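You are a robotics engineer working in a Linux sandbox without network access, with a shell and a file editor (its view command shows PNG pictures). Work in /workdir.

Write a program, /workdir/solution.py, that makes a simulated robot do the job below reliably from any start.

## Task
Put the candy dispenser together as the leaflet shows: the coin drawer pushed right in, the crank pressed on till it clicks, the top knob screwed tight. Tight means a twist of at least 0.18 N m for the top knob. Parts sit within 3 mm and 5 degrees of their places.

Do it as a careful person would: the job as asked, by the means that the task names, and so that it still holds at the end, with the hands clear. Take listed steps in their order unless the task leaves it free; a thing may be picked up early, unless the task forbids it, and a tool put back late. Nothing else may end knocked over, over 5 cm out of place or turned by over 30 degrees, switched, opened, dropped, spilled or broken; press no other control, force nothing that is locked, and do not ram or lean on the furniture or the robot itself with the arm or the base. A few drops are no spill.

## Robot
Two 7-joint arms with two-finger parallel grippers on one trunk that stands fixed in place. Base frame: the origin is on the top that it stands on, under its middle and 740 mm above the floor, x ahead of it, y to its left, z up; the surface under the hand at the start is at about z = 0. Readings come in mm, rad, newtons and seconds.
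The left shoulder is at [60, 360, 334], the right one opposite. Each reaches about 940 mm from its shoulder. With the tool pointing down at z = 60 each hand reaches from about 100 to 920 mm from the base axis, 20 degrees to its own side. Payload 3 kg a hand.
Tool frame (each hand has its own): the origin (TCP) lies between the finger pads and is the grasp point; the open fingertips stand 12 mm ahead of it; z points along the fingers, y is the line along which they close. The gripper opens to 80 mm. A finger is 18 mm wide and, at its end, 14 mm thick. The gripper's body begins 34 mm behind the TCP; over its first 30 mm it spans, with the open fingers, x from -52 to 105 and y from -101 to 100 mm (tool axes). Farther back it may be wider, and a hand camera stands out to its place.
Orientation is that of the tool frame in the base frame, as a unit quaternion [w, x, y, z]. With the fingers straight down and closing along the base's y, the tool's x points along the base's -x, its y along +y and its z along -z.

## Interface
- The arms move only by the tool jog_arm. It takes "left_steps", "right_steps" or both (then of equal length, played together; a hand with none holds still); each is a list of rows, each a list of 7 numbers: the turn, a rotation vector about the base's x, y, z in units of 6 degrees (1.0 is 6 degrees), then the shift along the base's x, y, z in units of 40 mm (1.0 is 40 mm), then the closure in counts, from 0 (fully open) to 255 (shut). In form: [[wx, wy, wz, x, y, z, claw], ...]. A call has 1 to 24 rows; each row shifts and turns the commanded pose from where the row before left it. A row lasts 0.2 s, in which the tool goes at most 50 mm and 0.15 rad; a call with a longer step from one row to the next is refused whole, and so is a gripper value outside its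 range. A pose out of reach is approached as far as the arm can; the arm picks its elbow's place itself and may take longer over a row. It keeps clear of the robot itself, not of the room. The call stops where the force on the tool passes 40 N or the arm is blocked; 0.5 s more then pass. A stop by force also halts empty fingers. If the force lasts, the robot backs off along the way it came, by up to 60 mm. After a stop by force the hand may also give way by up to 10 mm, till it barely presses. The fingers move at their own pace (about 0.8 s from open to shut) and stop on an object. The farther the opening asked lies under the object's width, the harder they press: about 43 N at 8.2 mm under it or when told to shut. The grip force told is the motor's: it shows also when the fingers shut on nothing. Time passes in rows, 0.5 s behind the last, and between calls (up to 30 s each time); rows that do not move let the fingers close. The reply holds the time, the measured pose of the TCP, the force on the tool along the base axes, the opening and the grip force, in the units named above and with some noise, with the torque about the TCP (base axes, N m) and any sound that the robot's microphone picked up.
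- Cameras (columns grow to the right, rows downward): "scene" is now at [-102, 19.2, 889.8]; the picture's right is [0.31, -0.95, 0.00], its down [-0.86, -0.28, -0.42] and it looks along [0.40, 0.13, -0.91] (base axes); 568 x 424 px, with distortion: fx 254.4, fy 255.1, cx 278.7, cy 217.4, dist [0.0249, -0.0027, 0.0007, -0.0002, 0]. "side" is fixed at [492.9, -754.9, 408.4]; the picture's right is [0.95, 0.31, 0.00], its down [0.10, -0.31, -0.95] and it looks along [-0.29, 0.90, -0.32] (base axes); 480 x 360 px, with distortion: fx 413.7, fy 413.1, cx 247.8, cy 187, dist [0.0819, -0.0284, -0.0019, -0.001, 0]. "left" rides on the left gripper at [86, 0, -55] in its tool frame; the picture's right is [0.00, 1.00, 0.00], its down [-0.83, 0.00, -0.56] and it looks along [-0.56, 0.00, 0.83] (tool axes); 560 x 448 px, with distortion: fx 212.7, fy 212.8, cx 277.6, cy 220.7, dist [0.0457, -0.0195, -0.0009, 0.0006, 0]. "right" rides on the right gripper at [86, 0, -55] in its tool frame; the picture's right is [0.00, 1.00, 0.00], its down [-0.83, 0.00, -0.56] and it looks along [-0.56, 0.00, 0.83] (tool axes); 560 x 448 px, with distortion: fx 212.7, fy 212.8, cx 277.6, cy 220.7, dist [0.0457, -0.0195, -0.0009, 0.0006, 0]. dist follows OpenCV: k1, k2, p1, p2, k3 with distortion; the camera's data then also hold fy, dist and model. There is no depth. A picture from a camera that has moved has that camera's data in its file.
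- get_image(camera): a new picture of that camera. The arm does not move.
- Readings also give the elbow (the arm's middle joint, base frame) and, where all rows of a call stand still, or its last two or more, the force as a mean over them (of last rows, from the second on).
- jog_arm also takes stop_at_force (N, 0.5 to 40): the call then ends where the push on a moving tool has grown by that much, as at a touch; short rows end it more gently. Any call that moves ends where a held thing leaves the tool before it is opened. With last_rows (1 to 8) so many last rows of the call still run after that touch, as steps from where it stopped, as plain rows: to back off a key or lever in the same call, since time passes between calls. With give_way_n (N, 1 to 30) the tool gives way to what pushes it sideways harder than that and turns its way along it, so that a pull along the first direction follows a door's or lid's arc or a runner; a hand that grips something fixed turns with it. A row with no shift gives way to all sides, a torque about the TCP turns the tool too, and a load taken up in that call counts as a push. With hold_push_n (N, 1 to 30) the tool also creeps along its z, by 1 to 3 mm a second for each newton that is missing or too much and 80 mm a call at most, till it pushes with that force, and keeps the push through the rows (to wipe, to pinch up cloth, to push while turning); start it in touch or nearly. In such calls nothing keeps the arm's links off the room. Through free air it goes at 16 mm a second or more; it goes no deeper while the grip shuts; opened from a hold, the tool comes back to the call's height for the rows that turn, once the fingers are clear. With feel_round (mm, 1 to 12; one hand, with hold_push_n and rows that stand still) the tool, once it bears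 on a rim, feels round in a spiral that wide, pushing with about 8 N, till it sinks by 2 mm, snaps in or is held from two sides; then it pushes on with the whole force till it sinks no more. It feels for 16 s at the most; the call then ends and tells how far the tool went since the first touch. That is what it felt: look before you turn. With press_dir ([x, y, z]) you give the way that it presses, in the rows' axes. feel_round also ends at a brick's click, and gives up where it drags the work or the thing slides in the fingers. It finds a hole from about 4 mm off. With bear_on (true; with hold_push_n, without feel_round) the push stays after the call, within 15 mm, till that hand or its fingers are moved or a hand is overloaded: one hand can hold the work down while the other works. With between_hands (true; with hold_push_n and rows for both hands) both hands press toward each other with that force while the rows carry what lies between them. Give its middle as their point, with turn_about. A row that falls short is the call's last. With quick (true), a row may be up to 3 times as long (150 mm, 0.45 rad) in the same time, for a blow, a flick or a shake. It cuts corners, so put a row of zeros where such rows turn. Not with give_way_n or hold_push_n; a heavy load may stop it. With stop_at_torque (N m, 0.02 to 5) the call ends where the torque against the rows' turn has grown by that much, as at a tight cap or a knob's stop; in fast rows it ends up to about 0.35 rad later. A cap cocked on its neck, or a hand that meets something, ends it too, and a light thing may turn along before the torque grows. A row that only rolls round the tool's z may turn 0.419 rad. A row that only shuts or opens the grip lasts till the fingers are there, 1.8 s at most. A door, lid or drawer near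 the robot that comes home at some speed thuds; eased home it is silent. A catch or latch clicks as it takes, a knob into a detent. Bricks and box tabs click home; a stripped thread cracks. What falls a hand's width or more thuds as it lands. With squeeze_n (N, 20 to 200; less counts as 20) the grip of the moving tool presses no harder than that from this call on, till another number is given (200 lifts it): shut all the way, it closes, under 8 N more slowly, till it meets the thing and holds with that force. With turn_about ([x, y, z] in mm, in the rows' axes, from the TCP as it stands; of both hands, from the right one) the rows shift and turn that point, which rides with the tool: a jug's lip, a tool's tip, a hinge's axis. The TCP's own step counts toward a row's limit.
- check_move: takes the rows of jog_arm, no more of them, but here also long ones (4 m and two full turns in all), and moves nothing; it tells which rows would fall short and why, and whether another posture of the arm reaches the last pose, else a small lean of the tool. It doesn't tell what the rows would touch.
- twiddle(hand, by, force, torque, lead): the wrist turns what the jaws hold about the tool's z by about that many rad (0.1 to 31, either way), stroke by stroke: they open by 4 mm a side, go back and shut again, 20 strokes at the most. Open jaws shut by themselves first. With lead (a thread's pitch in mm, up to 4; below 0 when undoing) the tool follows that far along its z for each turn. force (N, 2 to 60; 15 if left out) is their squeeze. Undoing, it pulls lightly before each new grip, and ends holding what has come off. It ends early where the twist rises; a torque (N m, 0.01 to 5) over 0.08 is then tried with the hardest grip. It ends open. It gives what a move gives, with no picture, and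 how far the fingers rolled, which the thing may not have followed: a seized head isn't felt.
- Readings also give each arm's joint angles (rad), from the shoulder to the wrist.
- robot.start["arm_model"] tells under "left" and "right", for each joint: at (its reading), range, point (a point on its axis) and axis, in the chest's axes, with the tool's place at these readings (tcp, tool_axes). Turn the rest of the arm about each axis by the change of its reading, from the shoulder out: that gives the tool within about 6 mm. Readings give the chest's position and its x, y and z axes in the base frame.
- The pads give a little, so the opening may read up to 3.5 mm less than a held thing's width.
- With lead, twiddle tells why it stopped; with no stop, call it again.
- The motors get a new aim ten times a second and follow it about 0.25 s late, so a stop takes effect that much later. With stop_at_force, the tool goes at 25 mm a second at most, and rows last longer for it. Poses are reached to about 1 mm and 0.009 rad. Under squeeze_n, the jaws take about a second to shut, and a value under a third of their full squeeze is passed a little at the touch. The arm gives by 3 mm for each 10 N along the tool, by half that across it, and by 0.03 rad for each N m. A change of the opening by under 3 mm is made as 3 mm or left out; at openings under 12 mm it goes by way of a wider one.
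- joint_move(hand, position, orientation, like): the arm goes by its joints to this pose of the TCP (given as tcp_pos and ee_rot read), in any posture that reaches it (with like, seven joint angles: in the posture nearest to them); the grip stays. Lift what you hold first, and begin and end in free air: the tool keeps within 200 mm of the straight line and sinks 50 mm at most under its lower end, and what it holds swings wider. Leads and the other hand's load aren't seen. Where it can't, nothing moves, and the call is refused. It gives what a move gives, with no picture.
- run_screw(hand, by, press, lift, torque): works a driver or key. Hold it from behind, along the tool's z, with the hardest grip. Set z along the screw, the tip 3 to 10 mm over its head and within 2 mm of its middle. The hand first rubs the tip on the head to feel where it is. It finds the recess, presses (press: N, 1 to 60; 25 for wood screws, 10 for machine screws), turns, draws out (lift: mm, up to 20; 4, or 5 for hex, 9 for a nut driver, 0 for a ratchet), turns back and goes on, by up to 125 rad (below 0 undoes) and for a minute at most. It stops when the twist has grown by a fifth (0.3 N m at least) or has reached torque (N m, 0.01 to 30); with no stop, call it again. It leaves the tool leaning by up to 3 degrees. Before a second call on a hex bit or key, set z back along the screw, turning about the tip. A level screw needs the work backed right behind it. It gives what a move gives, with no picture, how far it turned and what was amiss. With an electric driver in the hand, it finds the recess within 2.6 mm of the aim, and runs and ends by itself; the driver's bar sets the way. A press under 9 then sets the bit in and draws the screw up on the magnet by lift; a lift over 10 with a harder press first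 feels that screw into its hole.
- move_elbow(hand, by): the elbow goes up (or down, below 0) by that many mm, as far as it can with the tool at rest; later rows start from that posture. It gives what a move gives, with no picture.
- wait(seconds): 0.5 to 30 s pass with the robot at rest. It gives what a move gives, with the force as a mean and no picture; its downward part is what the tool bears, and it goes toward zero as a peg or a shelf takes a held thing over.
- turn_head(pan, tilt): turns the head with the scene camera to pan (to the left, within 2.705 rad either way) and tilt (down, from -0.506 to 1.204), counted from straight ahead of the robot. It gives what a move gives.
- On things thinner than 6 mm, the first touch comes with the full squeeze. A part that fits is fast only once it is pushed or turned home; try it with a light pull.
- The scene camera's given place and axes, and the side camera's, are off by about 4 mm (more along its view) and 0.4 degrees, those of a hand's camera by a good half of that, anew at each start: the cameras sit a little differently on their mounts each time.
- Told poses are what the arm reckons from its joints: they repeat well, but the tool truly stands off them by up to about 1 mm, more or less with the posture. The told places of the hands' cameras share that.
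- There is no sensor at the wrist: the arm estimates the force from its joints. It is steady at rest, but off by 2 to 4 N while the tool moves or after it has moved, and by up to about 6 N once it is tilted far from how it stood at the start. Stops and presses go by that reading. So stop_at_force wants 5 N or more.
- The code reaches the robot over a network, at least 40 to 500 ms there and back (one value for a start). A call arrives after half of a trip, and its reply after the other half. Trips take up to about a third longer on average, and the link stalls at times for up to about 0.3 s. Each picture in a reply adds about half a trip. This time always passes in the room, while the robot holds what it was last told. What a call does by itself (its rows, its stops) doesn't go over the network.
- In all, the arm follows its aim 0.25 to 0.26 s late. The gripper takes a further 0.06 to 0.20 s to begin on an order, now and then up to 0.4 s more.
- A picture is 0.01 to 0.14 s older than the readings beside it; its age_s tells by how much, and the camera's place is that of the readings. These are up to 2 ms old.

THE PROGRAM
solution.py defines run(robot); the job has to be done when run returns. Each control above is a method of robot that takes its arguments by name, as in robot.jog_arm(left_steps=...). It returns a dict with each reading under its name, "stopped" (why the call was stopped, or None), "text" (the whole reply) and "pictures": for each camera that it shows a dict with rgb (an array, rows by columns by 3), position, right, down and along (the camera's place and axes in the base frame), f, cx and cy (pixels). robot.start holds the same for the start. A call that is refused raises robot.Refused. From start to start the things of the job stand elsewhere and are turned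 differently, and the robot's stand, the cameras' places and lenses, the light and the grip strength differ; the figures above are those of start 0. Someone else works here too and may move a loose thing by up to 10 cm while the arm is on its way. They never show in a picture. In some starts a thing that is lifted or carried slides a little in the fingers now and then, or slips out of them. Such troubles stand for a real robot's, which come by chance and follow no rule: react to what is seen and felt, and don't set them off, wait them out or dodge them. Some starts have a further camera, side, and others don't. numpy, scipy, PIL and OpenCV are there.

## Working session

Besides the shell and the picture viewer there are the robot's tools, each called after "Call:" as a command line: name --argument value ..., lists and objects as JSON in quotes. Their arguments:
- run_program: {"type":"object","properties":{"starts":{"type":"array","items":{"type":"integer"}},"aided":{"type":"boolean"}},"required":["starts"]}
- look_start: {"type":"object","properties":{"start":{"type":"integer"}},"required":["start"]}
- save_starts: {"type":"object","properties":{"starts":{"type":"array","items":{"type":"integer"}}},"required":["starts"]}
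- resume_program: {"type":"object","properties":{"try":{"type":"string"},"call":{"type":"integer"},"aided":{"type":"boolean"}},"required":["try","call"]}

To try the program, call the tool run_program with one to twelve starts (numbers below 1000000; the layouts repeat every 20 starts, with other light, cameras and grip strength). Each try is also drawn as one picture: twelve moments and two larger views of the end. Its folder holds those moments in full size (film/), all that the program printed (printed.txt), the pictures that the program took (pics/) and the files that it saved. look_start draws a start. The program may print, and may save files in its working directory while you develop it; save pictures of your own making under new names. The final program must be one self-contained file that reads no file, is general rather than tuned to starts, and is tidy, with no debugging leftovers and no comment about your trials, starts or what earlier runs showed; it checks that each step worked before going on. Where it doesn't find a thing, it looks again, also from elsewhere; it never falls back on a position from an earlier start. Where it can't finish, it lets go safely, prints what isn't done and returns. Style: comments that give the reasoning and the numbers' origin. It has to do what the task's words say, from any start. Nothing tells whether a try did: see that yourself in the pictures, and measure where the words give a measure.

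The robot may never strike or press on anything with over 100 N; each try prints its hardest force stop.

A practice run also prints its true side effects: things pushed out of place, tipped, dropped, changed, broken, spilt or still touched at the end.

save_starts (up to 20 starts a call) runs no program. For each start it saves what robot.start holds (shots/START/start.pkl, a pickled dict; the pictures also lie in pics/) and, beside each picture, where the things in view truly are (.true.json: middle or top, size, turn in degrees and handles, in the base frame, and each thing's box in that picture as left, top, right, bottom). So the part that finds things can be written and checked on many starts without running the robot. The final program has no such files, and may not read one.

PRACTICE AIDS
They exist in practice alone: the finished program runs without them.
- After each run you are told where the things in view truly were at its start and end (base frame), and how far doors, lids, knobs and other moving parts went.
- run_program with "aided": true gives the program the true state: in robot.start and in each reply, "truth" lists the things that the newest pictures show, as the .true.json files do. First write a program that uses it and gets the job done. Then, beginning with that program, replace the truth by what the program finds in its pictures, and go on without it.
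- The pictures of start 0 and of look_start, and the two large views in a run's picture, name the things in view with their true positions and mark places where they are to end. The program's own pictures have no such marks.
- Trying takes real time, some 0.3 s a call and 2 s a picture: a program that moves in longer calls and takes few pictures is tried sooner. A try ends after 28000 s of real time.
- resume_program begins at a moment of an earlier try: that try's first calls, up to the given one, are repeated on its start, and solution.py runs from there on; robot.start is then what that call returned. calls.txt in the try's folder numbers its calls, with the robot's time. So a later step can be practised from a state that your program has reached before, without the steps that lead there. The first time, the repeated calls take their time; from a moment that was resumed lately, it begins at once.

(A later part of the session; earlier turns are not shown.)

```bash
cd /workdir && wc -l src/*.py && cat src/10_basics.py src/20_edges.py src/25_shapes.py
```

```text
   102 src/10_basics.py
   364 src/20_edges.py
   169 src/25_shapes.py
   195 src/27_finding.py
   157 src/30_arms.py
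   381 src/40_motion.py
   105 src/50_rig.py
   157 src/60_survey.py
   140 src/70_grips.py
   120 src/75_plans.py
   106 src/77_station.py
   178 src/80_steps.py
   138 src/85_front.py
   107 src/87_stack.py
    82 src/90_run.py
  2501 total
import copy
import itertools
import math

import cv2
import numpy as np
from scipy.spatial.transform import Rotation

# Lengths are in mm, angles in rad, forces in N. A pose is a 4 x 4 matrix.

DEG = math.pi / 180
UP = np.array([0.0, 0.0, 1.0])
HANDS = ("left", "right")


class Trouble(Exception):
    """A step did not work. The caller tries again, or gives up safely."""


def turn(vector):
    return Rotation.from_rotvec(vector).as_matrix()


def turn_vector(matrix):
    return Rotation.from_matrix(matrix).as_rotvec()


def spin(angle):
    """The turn about z."""
    return turn([0.0, 0.0, angle])


def pose(position=(0.0, 0.0, 0.0), rotation=None):
    result = np.eye(4)
    result[:3, 3] = position
    if rotation is not None:
        result[:3, :3] = rotation
    return result


def inverse(frame):
    return pose(-frame[:3, :3].T @ frame[:3, 3], frame[:3, :3].T)


def carry(frame, points):
    """Points given in `frame`, expressed in the frame that `frame` is given in."""
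    return np.asarray(points, float) @ frame[:3, :3].T + frame[:3, 3]


def shifted(frame, shift):
    """The same orientation, moved by `shift` along the outer axes."""
    return pose(frame[:3, 3] + shift, frame[:3, :3])


def nudged(frame, change):
    """Moved by change[:3] and turned by change[3:], both along its own axes."""
    return frame @ pose(change[:3], turn(change[3:]))


def between(start, end, share):
    """A pose on the straight way from `start` to `end`."""
    swing = turn_vector(end[:3, :3] @ start[:3, :3].T)
    return pose(start[:3, 3] + share * (end[:3, 3] - start[:3, 3]), turn(share * swing) @ start[:3, :3])


def apart(first, second):
    """The distance and the angle between two poses."""
    return (float(np.linalg.norm(first[:3, 3] - second[:3, 3])),
            float(np.linalg.norm(turn_vector(first[:3, :3].T @ second[:3, :3]))))


def unit(vectors):
    vectors = np.asarray(vectors, float)
    return vectors / np.maximum(np.linalg.norm(vectors, axis=-1, keepdims=True), 1e-9)


def level(angle):
    """The level unit vector with that bearing."""
    return np.array([math.cos(angle), math.sin(angle), 0.0])


def bearing(vector):
    return math.atan2(vector[1], vector[0])


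def wrap(angle, period=2 * math.pi):
    return (angle + period / 2) % period - period / 2


def tilt_of(frame):
    """How far the frame's z leans from upright."""
    return math.acos(max(-1.0, min(1.0, frame[2, 2])))


def tool_pose(position, heading, lean=0.0):
    """A tool pose with the camera's side towards `heading` and the jaws closing level.

    With lean 0 the fingers point down. A positive lean swings them towards the
    camera's side, which raises the camera till it looks down on them from above;
    a negative one lowers the camera till it looks at them from behind.
    """
    return pose(position, spin(heading) @ turn([0.0, -lean, 0.0]) @ np.diag([1.0, -1.0, -1.0]))


# ---------------------------------------------------------------------------
# Measuring in pictures: a model's edges are laid on the picture and pulled onto it
# ---------------------------------------------------------------------------

# How red, green and blue change from the inner side of an edge to its outer side.
DARK = (0.33, 0.34, 0.33)      # a dark thing on lighter ground
LIGHT = (-0.33, -0.34, -0.33)
BLACK = (-0.5, 1.3, -0.5)      # black plastic on the green table, and not its own glossy rims
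RED = (-0.5, 0.5, 0.0)
YELLOW = (-0.4, -0.1, 0.5)
METAL = (-0.9, 0.8, -0.2)      # a face that mirrors the room, beside the green of the table
GREY = (-1.7, 2.1, -0.55)      # the same by hue alone, where highlights would mislead
ANY = (0.0, 0.0, 0.0)          # a change of any kind


class Edges:
    """Sample points on a thing's edges, in its own frame.

    `out` points from the inner side across the edge. `faces` holds the normals
    of the two faces that meet there. An outline edge counts only where just one
    of them is turned to the camera, a crease wherever one is.
    """

    FIELDS = ("point", "along", "out", "colour", "faces", "crease")

    def __init__(self, point, along, out, colour, faces, crease):
        count = len(point)
        self.point = np.asarray(point, float)
        self.along, self.out, self.colour = (
            np.broadcast_to(np.asarray(item, float), (count, 3)) for item in (along, out, colour))
        self.faces = np.broadcast_to(np.asarray(faces, float), (count, 2, 3))
        self.crease = np.broadcast_to(crease, (count,))

    def __add__(self, other):
        return Edges(*(np.concatenate([getattr(self, name), getattr(other, name)]) for name in self.FIELDS))

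    def only(self, keep):
        return Edges(*(getattr(self, name)[keep] for name in self.FIELDS))

    def placed(self, frame):
        rotation = frame[:3, :3].T
        return Edges(carry(frame, self.point), self.along @ rotation, self.out @ rotation,
                     self.colour, self.faces @ rotation, self.crease)

    def facing(self, eye):
        """Those that show from `eye`; outline edges get the `out` that leaves the thing."""
        lit = np.einsum("nfk,nk->nf", self.faces, eye - self.point) > 0
        outline = lit[:, 0] != lit[:, 1]
        out = np.where(self.crease[:, None], self.out, self.faces.sum(1))
        edges = Edges(self.point, self.along, out, self.colour, self.faces, self.crease)
        return edges.only(np.where(self.crease, lit.any(1), outline))


def join(parts):
    parts = list(parts)
    return sum(parts[1:], parts[0])


def line(start, end, face, out, colour, crease=True, step=2.0):
    """A straight edge of the face with normal `face`, whose neighbour has the normal `out`."""
    start, end = np.asarray(start, float), np.asarray(end, float)
    count = max(2, round(np.linalg.norm(end - start) / step))
    share = (np.arange(count)[:, None] + 0.5) / count
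    faces = (face, face) if crease else (face, out)
    return Edges(start + share * (end - start), unit(end - start), out, colour, faces, crease)


def circle(radius, z, colour, crease=True, inner=False, top=True, span=(0.0, 2 * math.pi), step=3.0):
    """The rim of a level face round the z axis; `inner` if the face lies outside it."""
    count = max(round((span[1] - span[0]) * radius / step), round((span[1] - span[0]) * 2.5), 2)
    angle = span[0] + (span[1] - span[0]) * (np.arange(count) + 0.5) / count
    radial = np.stack([np.cos(angle), np.sin(angle), 0 * angle], 1)
    out = -radial if inner else radial
    face = np.broadcast_to(UP if top else -UP, out.shape)
    return Edges(radius * radial + z * UP, np.cross(UP, radial), out, colour,
                 np.stack([face, face if crease else out], 1), crease)


def box_outline(low, high, colour, trim=1.0):
    """The twelve edges of a box, as outline edges, without their last `trim` mm."""
    axes, bounds, parts = np.eye(3), np.array([low, high], float), []
    for k in range(3):
        i, j = (k + 1) % 3, (k + 2) % 3
        for a in (0, 1):
            for b in (0, 1):
                foot = axes[i] * bounds[a, i] + axes[j] * bounds[b, j]
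                parts.append(line(foot + axes[k] * (low[k] + trim), foot + axes[k] * (high[k] - trim),
                                  axes[i] * (2 * a - 1), axes[j] * (2 * b - 1), colour, crease=False))
    return join(parts)


def swell(edges, eye, radius):
    """The outline that shows once these outline edges are rounded with that radius."""
    normal = unit(np.cross(edges.along, eye - edges.point))
    normal *= np.where((normal * edges.out).sum(1) < 0, -1.0, 1.0)[:, None]
    return Edges(edges.point + radius * normal, edges.along, normal, edges.colour, edges.faces, edges.crease)


def rounded_box(low, high, radius, eye, colour):
    core = box_outline(np.array(low) + radius, np.array(high) - radius, colour, trim=0.0)
    return swell(core.facing(eye), eye, radius)


def shaft(start, end, radius, eye, colour, step=2.0):
    """The two sides of a cylinder."""
    across = unit(np.cross(np.subtract(end, start), eye - start))
    return join(swell(line(start, end, across, side * across, colour, step=step), eye, radius) for side in (-1, 1))


def ball(centre, radius, eye, colour, count=90):
    """The outline of a sphere."""
    way = unit(eye - centre)
    near = min(radius / np.linalg.norm(eye - centre), 0.99)
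    first = unit(np.cross(way, np.eye(3)[np.argmin(np.abs(way))]))
    angle = np.linspace(0.0, 2 * math.pi, count, endpoint=False)[:, None]
    out = np.cos(angle) * first + np.sin(angle) * np.cross(way, first)
    return Edges(centre + radius * (near * way + math.sqrt(1 - near ** 2) * out), np.cross(way, out), out,
                 colour, (way, way), True)


def sheen(core, radius, span, eye, up):
    """Where chrome, rounded about the edges `core`, turns from mirroring the room to mirroring the table.

    Its true outline cannot be seen: that mirrors the very green that lies behind it.
    """
    angle = np.linspace(0.0, span, 25)[None, :, None]
    normal = np.cos(angle) * core.faces[:, :1] + np.sin(angle) * core.faces[:, 1:]
    sight = unit(eye - core.point)
    seen = np.maximum((normal * sight[:, None]).sum(2), 0.0)
    rise = 2 * seen * (normal @ up) - (sight @ up)[:, None] + 0.08   # of the mirrored ray, over the table's edge
    row, k = np.nonzero((rise[:, :-1] > 0) != (rise[:, 1:] > 0))
    onward = normal[row, k + 1] - normal[row, k]
    border = unit(normal[row, k] + onward * (rise[row, k] / (rise[row, k] - rise[row, k + 1]))[:, None])
    return Edges(core.point[row] + radius * border, core.along[row], unit(onward) * np.sign(rise[row, k])[:, None],
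                 GREY, np.stack([border, border], 1), True)


def panel(corners, face, colour, step=2.0):
    """The border of a convex flat patch, without the last millimetre at its corners."""
    corners, parts = np.array(corners, float), []
    for start, end in zip(corners, np.roll(corners, -1, 0)):
        along = unit(end - start)
        out = np.cross(along, face)
        out *= np.sign(out @ (start - corners.mean(0)))
        parts.append(line(start + along, end - along, face, out, colour, step=step))
    return join(parts)


def behind_box(points, eye, low, high):
    """Which of the points a box hides from `eye`."""
    way = eye - points
    way = np.where(np.abs(way) < 1e-9, 1e-9, way)
    first, second = (np.asarray(low) - points) / way, (np.asarray(high) - points) / way
    enter, leave = np.minimum(first, second).max(1), np.maximum(first, second).min(1)
    return (enter < leave) & (leave > 0.01) & (enter < 1)


def behind_drum(points, eye, radius, bottom, top):
    """Which of the points an upright cylinder round the z axis hides from `eye`."""
    way = eye - points
    rise = np.where(np.abs(way[:, 2]) < 1e-9, 1e-9, way[:, 2])
    ends = np.stack([(bottom - points[:, 2]) / rise, (top - points[:, 2]) / rise])
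    enter, leave = np.maximum(ends.min(0), 0.01), np.minimum(ends.max(0), 1.0)
    nearest = -(points[:, :2] * way[:, :2]).sum(1) / np.maximum((way[:, :2] ** 2).sum(1), 1e-9)
    share = np.clip(nearest, enter, leave)
    return (enter < leave) & (np.linalg.norm(points[:, :2] + share[:, None] * way[:, :2], axis=1) < radius)


def behind_balls(points, eye, balls):
    """Which of the points any of the balls (rows of x, y, z, radius) hides from `eye`."""
    way, to_ball = points - eye, balls[:, :3] - eye
    along, square = way @ to_ball.T, (way ** 2).sum(1)[:, None]
    share = np.clip(along / square, 0.0, 1.0)
    return (share * (share * square - 2 * along) + (to_ball ** 2).sum(1) < balls[:, 3] ** 2).any(1)


class View:
    """A picture with its lens and the pose of its camera (x right, y down, z ahead)."""

    def __init__(self, picture, camera, tool=None, gap=None):
        self.rgb = picture["rgb"]
        self.smooth = cv2.GaussianBlur(self.rgb.astype(np.float32), (0, 0), 0.6)
        self.focal = np.array([picture["f"], picture.get("fy", picture["f"])])
        self.centre = np.array([picture["cx"], picture["cy"]])
        self.dist = np.array(picture.get("dist", [0.0] * 5), float)
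        self.camera, self.tool, self.gap = camera, tool, gap
        self.blocked = []   # further things in the way: functions of (points, eye)

    @property
    def eye(self):
        return self.camera[:3, 3]

    def pixels(self, points):
        """Where the points show; far outside the picture for those beside or behind the camera."""
        local = (np.asarray(points, float) - self.eye) @ self.camera[:3, :3]
        depth = np.maximum(local[..., 2], 1e-3)
        x, y = local[..., 0] / depth, local[..., 1] / depth
        square = np.minimum(x * x + y * y, 3.2)   # the lens's polynomial holds only to the corners
        k1, k2, p1, p2, k3 = self.dist
        gain = 1 + square * (k1 + square * (k2 + square * k3))
        flat = np.stack([x * gain + 2 * p1 * x * y + p2 * (square + 2 * x * x),
                         y * gain + p1 * (square + 2 * y * y) + 2 * p2 * x * y], -1)
        return np.clip(flat * self.focal + self.centre, -2e4, 2e4)

    def inside(self, pixels, border=3):
        height, width = self.rgb.shape[:2]
        return ((pixels >= border) & (pixels < [width - border, height - border])).all(-1)

    def sample(self, pixels, image=None):
        grid = np.asarray(pixels, np.float32)
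        return cv2.remap(self.smooth if image is None else image, grid[..., 0], grid[..., 1],
                         cv2.INTER_LINEAR, borderMode=cv2.BORDER_REPLICATE)

    def hidden(self, points, margin=1.0):
        """Which of the points lie behind the camera's own hand or another known thing."""
        result = np.zeros(len(points), bool)
        if self.tool is not None:
            to_tool = inverse(self.tool)
            local, eye = carry(to_tool, points), carry(to_tool, self.eye)
            for low, high in hand_boxes(self.gap):
                result |= behind_box(local, eye, low - margin, high + margin)
        for blocks in self.blocked:
            result |= blocks(points, self.eye)
        return result

    def past(self, balls):
        """The same view, with these balls in the way as well."""
        view = copy.copy(self)
        view.blocked = self.blocked + [lambda points, eye: behind_balls(points, eye, balls)]
        return view

    def normals(self, edges):
        """The pixels of the edge points, and the unit vectors across the edges there, outwards."""
        pixels = self.pixels(edges.point)
        along = unit(self.pixels(edges.point + 0.1 * edges.along) - pixels)
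        across = np.stack([along[:, 1], -along[:, 0]], 1)
        outward = ((self.pixels(edges.point + 0.1 * edges.out) - pixels) * across).sum(1)
        return pixels, across * np.where(outward < 0, -1.0, 1.0)[:, None]

    def find_edges(self, pixels, across, colour, reach):
        """For each point, how many pixels off the edge lies (within `reach`), and its contrast."""
        steps = np.arange(-reach - 1.0, reach + 1.01, 0.5)
        along = across[:, ::-1] * [1.0, -1.0]
        grid = pixels[:, None] + steps[None, :, None] * across[:, None]
        profile = sum(self.sample(grid + side * along[:, None]) for side in (-1.0, 0.0, 1.0)) / 3
        slope = profile[:, 2:] - profile[:, :-2]
        strength = np.where(colour.any(1)[:, None], np.einsum("nsk,nk->ns", slope, colour),
                            np.linalg.norm(slope, axis=2) / math.sqrt(3))
        middle = strength[:, 1:-1]
        peak = (middle >= strength[:, :-2]) & (middle >= strength[:, 2:])
        # Of two edges of like contrast, the nearer one is taken.
        best = np.argmax(np.where(peak, middle, 0.0) * (1 - 0.5 * (steps[2:-2] / reach) ** 2), 1)
        rows = np.arange(len(pixels))
        before, top, after = (strength[rows, best + k] for k in range(3))
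        vertex = 0.25 * (before - after) / np.minimum(before - 2 * top + after, -1e-6)
        return steps[best + 2] + np.clip(vertex, -0.5, 0.5), np.where(peak[rows, best], np.maximum(top, 0), 0.0)


class Fit:
    """A fitted pose. `support` is the share of the edge points in view that lie on an edge."""

    def __init__(self, frame, support, count):
        self.frame, self.support, self.count = frame, support, count


def fit(views, shape, guess, spread, reach=(6, 4, 2.5, 1.5, 1.5), faint=6.0):
    """The pose near `guess` at which the edges of `shape` lie best on those in the views.

    shape(eye, up) gives the edges that show from a point, both in the thing's own frame.
    `spread` is how far the guess may be off: three shifts and three turns along its
    own axes, 0 for what is known. `reach` is the width of the search in each round,
    in pixels, and `faint` the contrast below which an edge counts for less.
    """
    spread = np.maximum(np.asarray(spread, float), 1e-6)
    change, support, count = np.zeros(6), 0.0, 0
    for width in reach:
        frame = nudged(guess, change)
        slopes, offsets, trust = [], [], []
        for view in views:
            local = shape(carry(inverse(frame), view.eye), frame[2, :3])
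            edges = local.placed(frame)
            keep = view.inside(view.pixels(edges.point)) & ~view.hidden(edges.point)
            if not keep.any():
                continue
            local, edges = local.only(keep), edges.only(keep)
            pixels, across = view.normals(edges)
            offset, contrast = view.find_edges(pixels, across, edges.colour, width)
            moves = [view.pixels(carry(nudged(guess, change + 1e-3 * step), local.point)) - pixels
                     for step in np.eye(6)]
            slopes.append(np.stack([(move * across).sum(1) / 1e-3 for move in moves], 1))
            offsets.append(offset)
            trust.append(np.minimum(contrast / faint, 1.0) ** 2)
        if not slopes:
            return Fit(frame, 0.0, 0)
        slopes, offsets, trust = np.concatenate(slopes), np.concatenate(offsets), np.concatenate(trust)
        step = np.zeros(6)
        for scale in np.geomspace(width, max(width / 5, 0.35), 6):
            # Neighbouring points share their errors, so each counts as good to a pixel only.
            weight = trust / (1 + ((offsets - slopes @ step) / scale) ** 2) ** 2
            step = np.linalg.solve((slopes.T * weight) @ slopes + np.diag(spread ** -2.0),
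                                   (slopes.T * weight) @ offsets - change / spread ** 2)
        change += step
        support = float(np.mean(trust * (np.abs(offsets - slopes @ step) < 0.8)))
        count = len(offsets)
    return Fit(nudged(guess, change), support, count)


def best_fit(views, shape, guess, spread, apart_by=3.0, **options):
    """The best of several fits that begin round the guess: a small thing's edges are easily mistaken."""
    starts = [np.zeros(3)] + [apart_by * level(k * 60 * DEG) for k in range(6)]
    return max((fit(views, shape, shifted(guess, start), spread, **options) for start in starts),
               key=lambda found: found.support)


# ---------------------------------------------------------------------------
# The hand's own shape, and where its camera truly sits
# ---------------------------------------------------------------------------

# The hand camera in the tool frame, as the robot tells it on average.
MOUNT = pose([85.6, 0.0, -54.6], np.array([[0.0, -0.8273, -0.5618], [1.0, 0.0, 0.0], [0.0, -0.5618, 0.8273]]))


def hand_boxes(gap):
    """The body and the fingers as they show to the hand's camera: boxes in the tool frame."""
    boxes = [(np.array([-21.0, -102.0, -100.0]), np.array([21.0, 102.0, -34.0]))]
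    for inner, outer, back, front in ((0.0, 15.0, -6.0, 10.5), (8.0, 21.0, -14.0, -6.0), (12.0, 27.0, -34.0, -14.0)):
        for side in (-1, 1):
            near, far = sorted((side * (gap / 2 + inner), side * (gap / 2 + outer)))
            boxes.append((np.array([-9.0, near, back]), np.array([9.0, far, front])))
    return boxes


def finger_edges(gap):
    """The edges of both fingers that face the camera, as measured in pictures of the hand."""
    parts = []
    for side in (-1, 1):
        def edge(start, end, out, colour, step):
            start, end = ((x, side * (gap / 2 + y), z) for x, y, z in (start, end))
            return line(start, end, (1.0, 0.0, 0.0), unit([out[0], side * out[1], out[2]]), colour, step=step)

        parts += [
            edge((8.8, 9.5, -3.9), (8.8, 9.5, 8.6), (0, 1, 0), DARK, 0.5),       # black pad against white finger
            edge((8.8, 14.6, -3.9), (8.8, 14.6, 8.6), (0, 1, 0), ANY, 1.0),      # the finger's outer side
            edge((8.8, 2.0, 10.03), (8.8, 8.0, 10.03), (0, 0, 1), DARK, 0.5),    # the pad's end
            edge((8.8, 10.5, 10.14), (8.8, 13.5, 10.14), (0, 0, 1), ANY, 0.5),   # the finger's end
            edge((7.5, 8.49, -5.03), (-7.5, 8.49, -5.03), (0, 1, -1), DARK, 0.7),   # the pad's back
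            edge((9.0, 16.9, -6.94), (10.3, 24.84, -20.89), (0, 1, 1), ANY, 1.0),   # the slant above it
            edge((10.5, 25.42, -23.44), (10.5, 25.42, -29.44), (0, 1, 0), ANY, 1.0),
        ]
    return join(parts)


def true_mount(picture, gap):
    """The camera's pose in the tool frame, from where the open fingers show in its picture.

    The told mount is off by a few mm, which is more than the parts' play.
    """
    view, edges = View(picture, MOUNT), finger_edges(gap)
    fits = [fit([view], lambda eye, up: edges, pose([0.0, y, z]), [2, 2, 2, 0.004, 0.004, 0.004], faint=15.0)
            for y in (-2.5, 0.0, 2.5) for z in (-2.5, 0.0, 2.5)]
    best = max(fits, key=lambda found: found.support)
    return Fit(inverse(best.frame) @ MOUNT, best.support, best.count)


# ---------------------------------------------------------------------------
# The parts, as measured in close pictures
# ---------------------------------------------------------------------------

# The base's frame stands on the table under the rod, with x to its front. A round part's
# stands in the middle of its underside, the drawer's at the foot of the back of its front
# plate and the crank's in the mouth of its hub; in the last two, x points to the handle.

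AHEAD, ASIDE = np.eye(3)[:2]
BODY = np.array([[-55.8, -56.0, 3.2], [56.0, 56.0, 99.6]])
ROD_TOP = 268.0
DRAWER_BOXES = (((-54.2, -29.0, 0.0), (0.0, 29.0, 18.0), 1.2),     # tray: corners and the edges' radius
                ((0.0, -33.9, 0.0), (3.0, 33.9, 22.0), 0.8),       # front plate
                ((1.0, -7.5, 0.4), (26.6, 7.5, 18.1), 1.9))        # handle
CRANK_BAR = np.array([[14.5, -23.0, -6.4], [28.0, 23.0, 6.4]])
ON_END = pose(rotation=turn([0.0, math.pi / 2, 0.0]))              # lays a shape's z along x


def opposite(colour):
    return tuple(-np.array(colour))


def beyond(edges, eye):
    """Points far behind the ground just outside the edges: an outline shows only where these do."""
    return edges.point + 1.5 * unit(edges.out) + 400.0 * unit(edges.point - eye)


def front_panel(x, half, bottom, top, colour):
    return panel([(x, -half, bottom), (x, half, bottom), (x, half, top), (x, -half, top)], AHEAD, colour)


def front_edges(eye, up):
    """The base's chrome plate with its coin slot, and the sides of the drawer's slot."""
    sides = [line((56.0, side * 30.0, 9.0), (56.0, side * 30.0, 26.0), AHEAD, side * ASIDE, DARK) for side in (-1, 1)]
    return join([front_panel(57.7, 30.0, 33.7, 94.1, opposite(RED)), front_panel(57.7, 13.0, 87.1, 90.0, DARK),
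                 *sides]).facing(eye)


def rod_edges(eye, up, bottom=232.0):
    return shaft(bottom * UP, 265.0 * UP, 2.8, eye, ANY, step=1.5)


def square_edges(eye, up):
    """What is the same on all four sides of the base: its body, its collar and the rod."""
    body = rounded_box(*BODY, 7.4, eye, RED)
    collar = circle(52.9, 124.8, RED, crease=False).facing(eye) + shaft(103 * UP, 123 * UP, 52.9, eye, RED)
    return join([body.only(~behind_drum(beyond(body, eye), eye, 53.0, 100.0, 125.0)),
                 collar.only(~behind_box(beyond(collar, eye), eye, *BODY)),
                 circle(40.1, 121.8, LIGHT, inner=True).facing(eye), shaft(140 * UP, 265 * UP, 2.8, eye, ANY, step=5.0)])


def base_edges(eye, up):
    return square_edges(eye, up) + front_edges(eye, up)


def drawer_edges(eye, up):
    """It is black, so only its outline shows."""
    parts = []
    for box in DRAWER_BOXES:
        edges = rounded_box(*box, eye, BLACK)
        ground = beyond(edges, eye)
        covered = [behind_box(ground, eye, *other[:2]) for other in DRAWER_BOXES if other is not box]
        parts.append(edges.only(~np.any(covered, 0)))
    return join(parts)


def crank_edges(eye, up):
    bar = sheen(box_outline(CRANK_BAR[0] + 3.2, CRANK_BAR[1] - 3.2, GREY, trim=0.0), 3.2, math.pi / 2, eye, up)
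    bar = bar.only((np.abs(bar.point[:, 1]) > 10.0) | (bar.point[:, 0] > 17.5))
    hub = sheen(line(2 * AHEAD, 12.5 * AHEAD, -UP, ASIDE, GREY, crease=False, step=1.5), 9.0, 2 * math.pi, eye, up)
    rim = circle(9.0, 0.0, GREY, step=1.5).placed(ON_END)
    sight = unit(eye - rim.point)
    bright = 2 * np.maximum((rim.out * sight).sum(1), 0.0) * (rim.out @ up) > sight @ up + 0.05
    hub += Edges(rim.point, rim.along, -AHEAD, GREY, rim.faces, True).only(bright)
    return bar + hub.only(~behind_box(hub.point, eye, CRANK_BAR[0] + 0.5, CRANK_BAR[1] - 0.5))


def spoked_edges(eye, colour, thickness, half_window, height):
    """A disc with three windows, the first of them along x, and a hub with a bore."""
    parts = [circle(39.5, thickness, colour, crease=False), circle(39.5, 0.0, colour, crease=False, top=False)]
    for middle in np.arange(3) * 120 * DEG:
        span = (middle - half_window + 0.05, middle + half_window - 0.05)
        parts.append(circle(34.8, thickness, colour, inner=True, span=span, step=2.0))
        for side in (-1, 1):
            spoke = level(middle + side * half_window)
            parts.append(line(13.0 * spoke + thickness * UP, 33.8 * spoke + thickness * UP,
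                              UP, side * np.cross(spoke, UP), colour))
    disc = join(parts).facing(eye)
    hub = circle(10.9, height, LIGHT) + circle(3.2, height, LIGHT, inner=True)
    return disc.only(~behind_drum(disc.point, eye, 12.0, 0.0, height)) + hub.facing(eye)


def wheel_edges(eye, up):
    return spoked_edges(eye, LIGHT, 9.2, 27.5 * DEG, 21.8)


def guard_edges(eye, up):
    return spoked_edges(eye, YELLOW, 2.4, 41.5 * DEG, 17.9)


def gasket_edges(eye, up):
    return join(circle(radius, z, DARK, crease=False, inner=radius < 45, top=z > 0)
                for radius in (40.9, 48.1) for z in (0.0, 9.4)).facing(eye)


def globe_edges(eye, up):
    """Clear plastic shows a dark outline, and pale rings where its neck and its foot are seen end on."""
    sphere = ball(47.2 * UP, 61.1, eye, DARK)
    rings = [circle(radius, z, LIGHT, inner=inner)
             for radius, z, inner in ((32.8, 105.0, False), (30.4, 105.0, True), (43.9, 9.2, False), (37.0, 9.2, True))]
    return join([sphere.only((sphere.point[:, 2] > 12.0) & (sphere.point[:, 2] < 88.0)), *rings])


def ring_edges(eye, up):
    return (circle(40.7, 10.6, METAL) + circle(34.5, 11.0, METAL, inner=True)).facing(eye)


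def dome_edges(eye, up):
    rim = circle(45.7, 5.6, RED)
    rim = rim.only(~behind_drum(rim.point, eye, 14.5, 0.0, 28.0) & ~behind_drum(rim.point, eye, 30.0, 0.0, 12.0))
    return (rim + circle(13.5, 28.0, ANY) + circle(3.35, 28.0, LIGHT, inner=True)).facing(eye)


def topped_edges(eye, up):
    """Once the dome is on, little else of the base shows from above."""
    seat = PARTS["dome"].seat
    return dome_edges(eye - seat[:3, 3], up).placed(seat)


def knob_edges(eye, up):
    return (circle(13.1, 21.6, METAL, step=1.5) + circle(13.1, 10.8, ANY, crease=False, top=False, step=1.5)
            ).facing(eye) + shaft(11.8 * UP, 20.6 * UP, 13.1, eye, ANY, step=1.5)


def hoop_balls(radius, z, size):
    return [(*(radius * level(angle))[:2], z, size) for angle in np.arange(10) * 36 * DEG]


def spins(count):
    return [pose(rotation=spin(2 * math.pi * k / count)) for k in range(count)]


class Part:
    """`balls` cover it, `twins` are the turns that leave it the same, `seat` is its pose on the base."""

    def __init__(self, title, edges, balls, twins, seat):
        self.title, self.edges, self.twins, self.seat = title, edges, twins, seat
        self.balls = np.array(balls, float)


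# In the order of the leaflet. It shows the wheel and the guard with a window to the side.
PARTS = {
    "drawer": Part("coin drawer", drawer_edges,
                   [(x, y, 9, 13) for x in (-45, -27, -8) for y in (-22, 0, 22)] + [(17, 0, 9, 12)],
                   spins(1), pose([56.4, 0.0, 9.0])),
    "crank": Part("crank", crank_edges, [(21, -16, 0, 10), (21, 0, 0, 10), (21, 16, 0, 10), (7, 0, 0, 11)],
                  [pose(), pose(rotation=turn(math.pi * AHEAD))], pose([58.0, 0.0, 72.0])),
    "wheel": Part("dispensing wheel", wheel_edges, hoop_balls(30, 5, 11) + [(0, 0, 11, 15)],
                  spins(3), pose(100.0 * UP, spin(90 * DEG))),
    "guard": Part("guard plate", guard_edges, hoop_balls(30, 2, 11) + [(0, 0, 9, 14)],
                  spins(3), pose(122.0 * UP, spin(90 * DEG))),
    "gasket": Part("globe gasket", gasket_edges, hoop_balls(41, 5, 9), spins(24), pose(122.0 * UP)),
    "globe": Part("globe", globe_edges, [(0, 0, 47, 61)], spins(24), pose(126.5 * UP)),
    "ring": Part("top ring", ring_edges, hoop_balls(35, 5, 8), spins(24), pose(224.5 * UP)),
    "dome": Part("dome", dome_edges, hoop_balls(34, 5, 12) + [(0, 0, 14, 18)], spins(24), pose(231.0 * UP)),
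    "knob": Part("top knob", knob_edges, [(0, 0, 13, 16)], spins(24), pose(259.0 * UP)),
}
```

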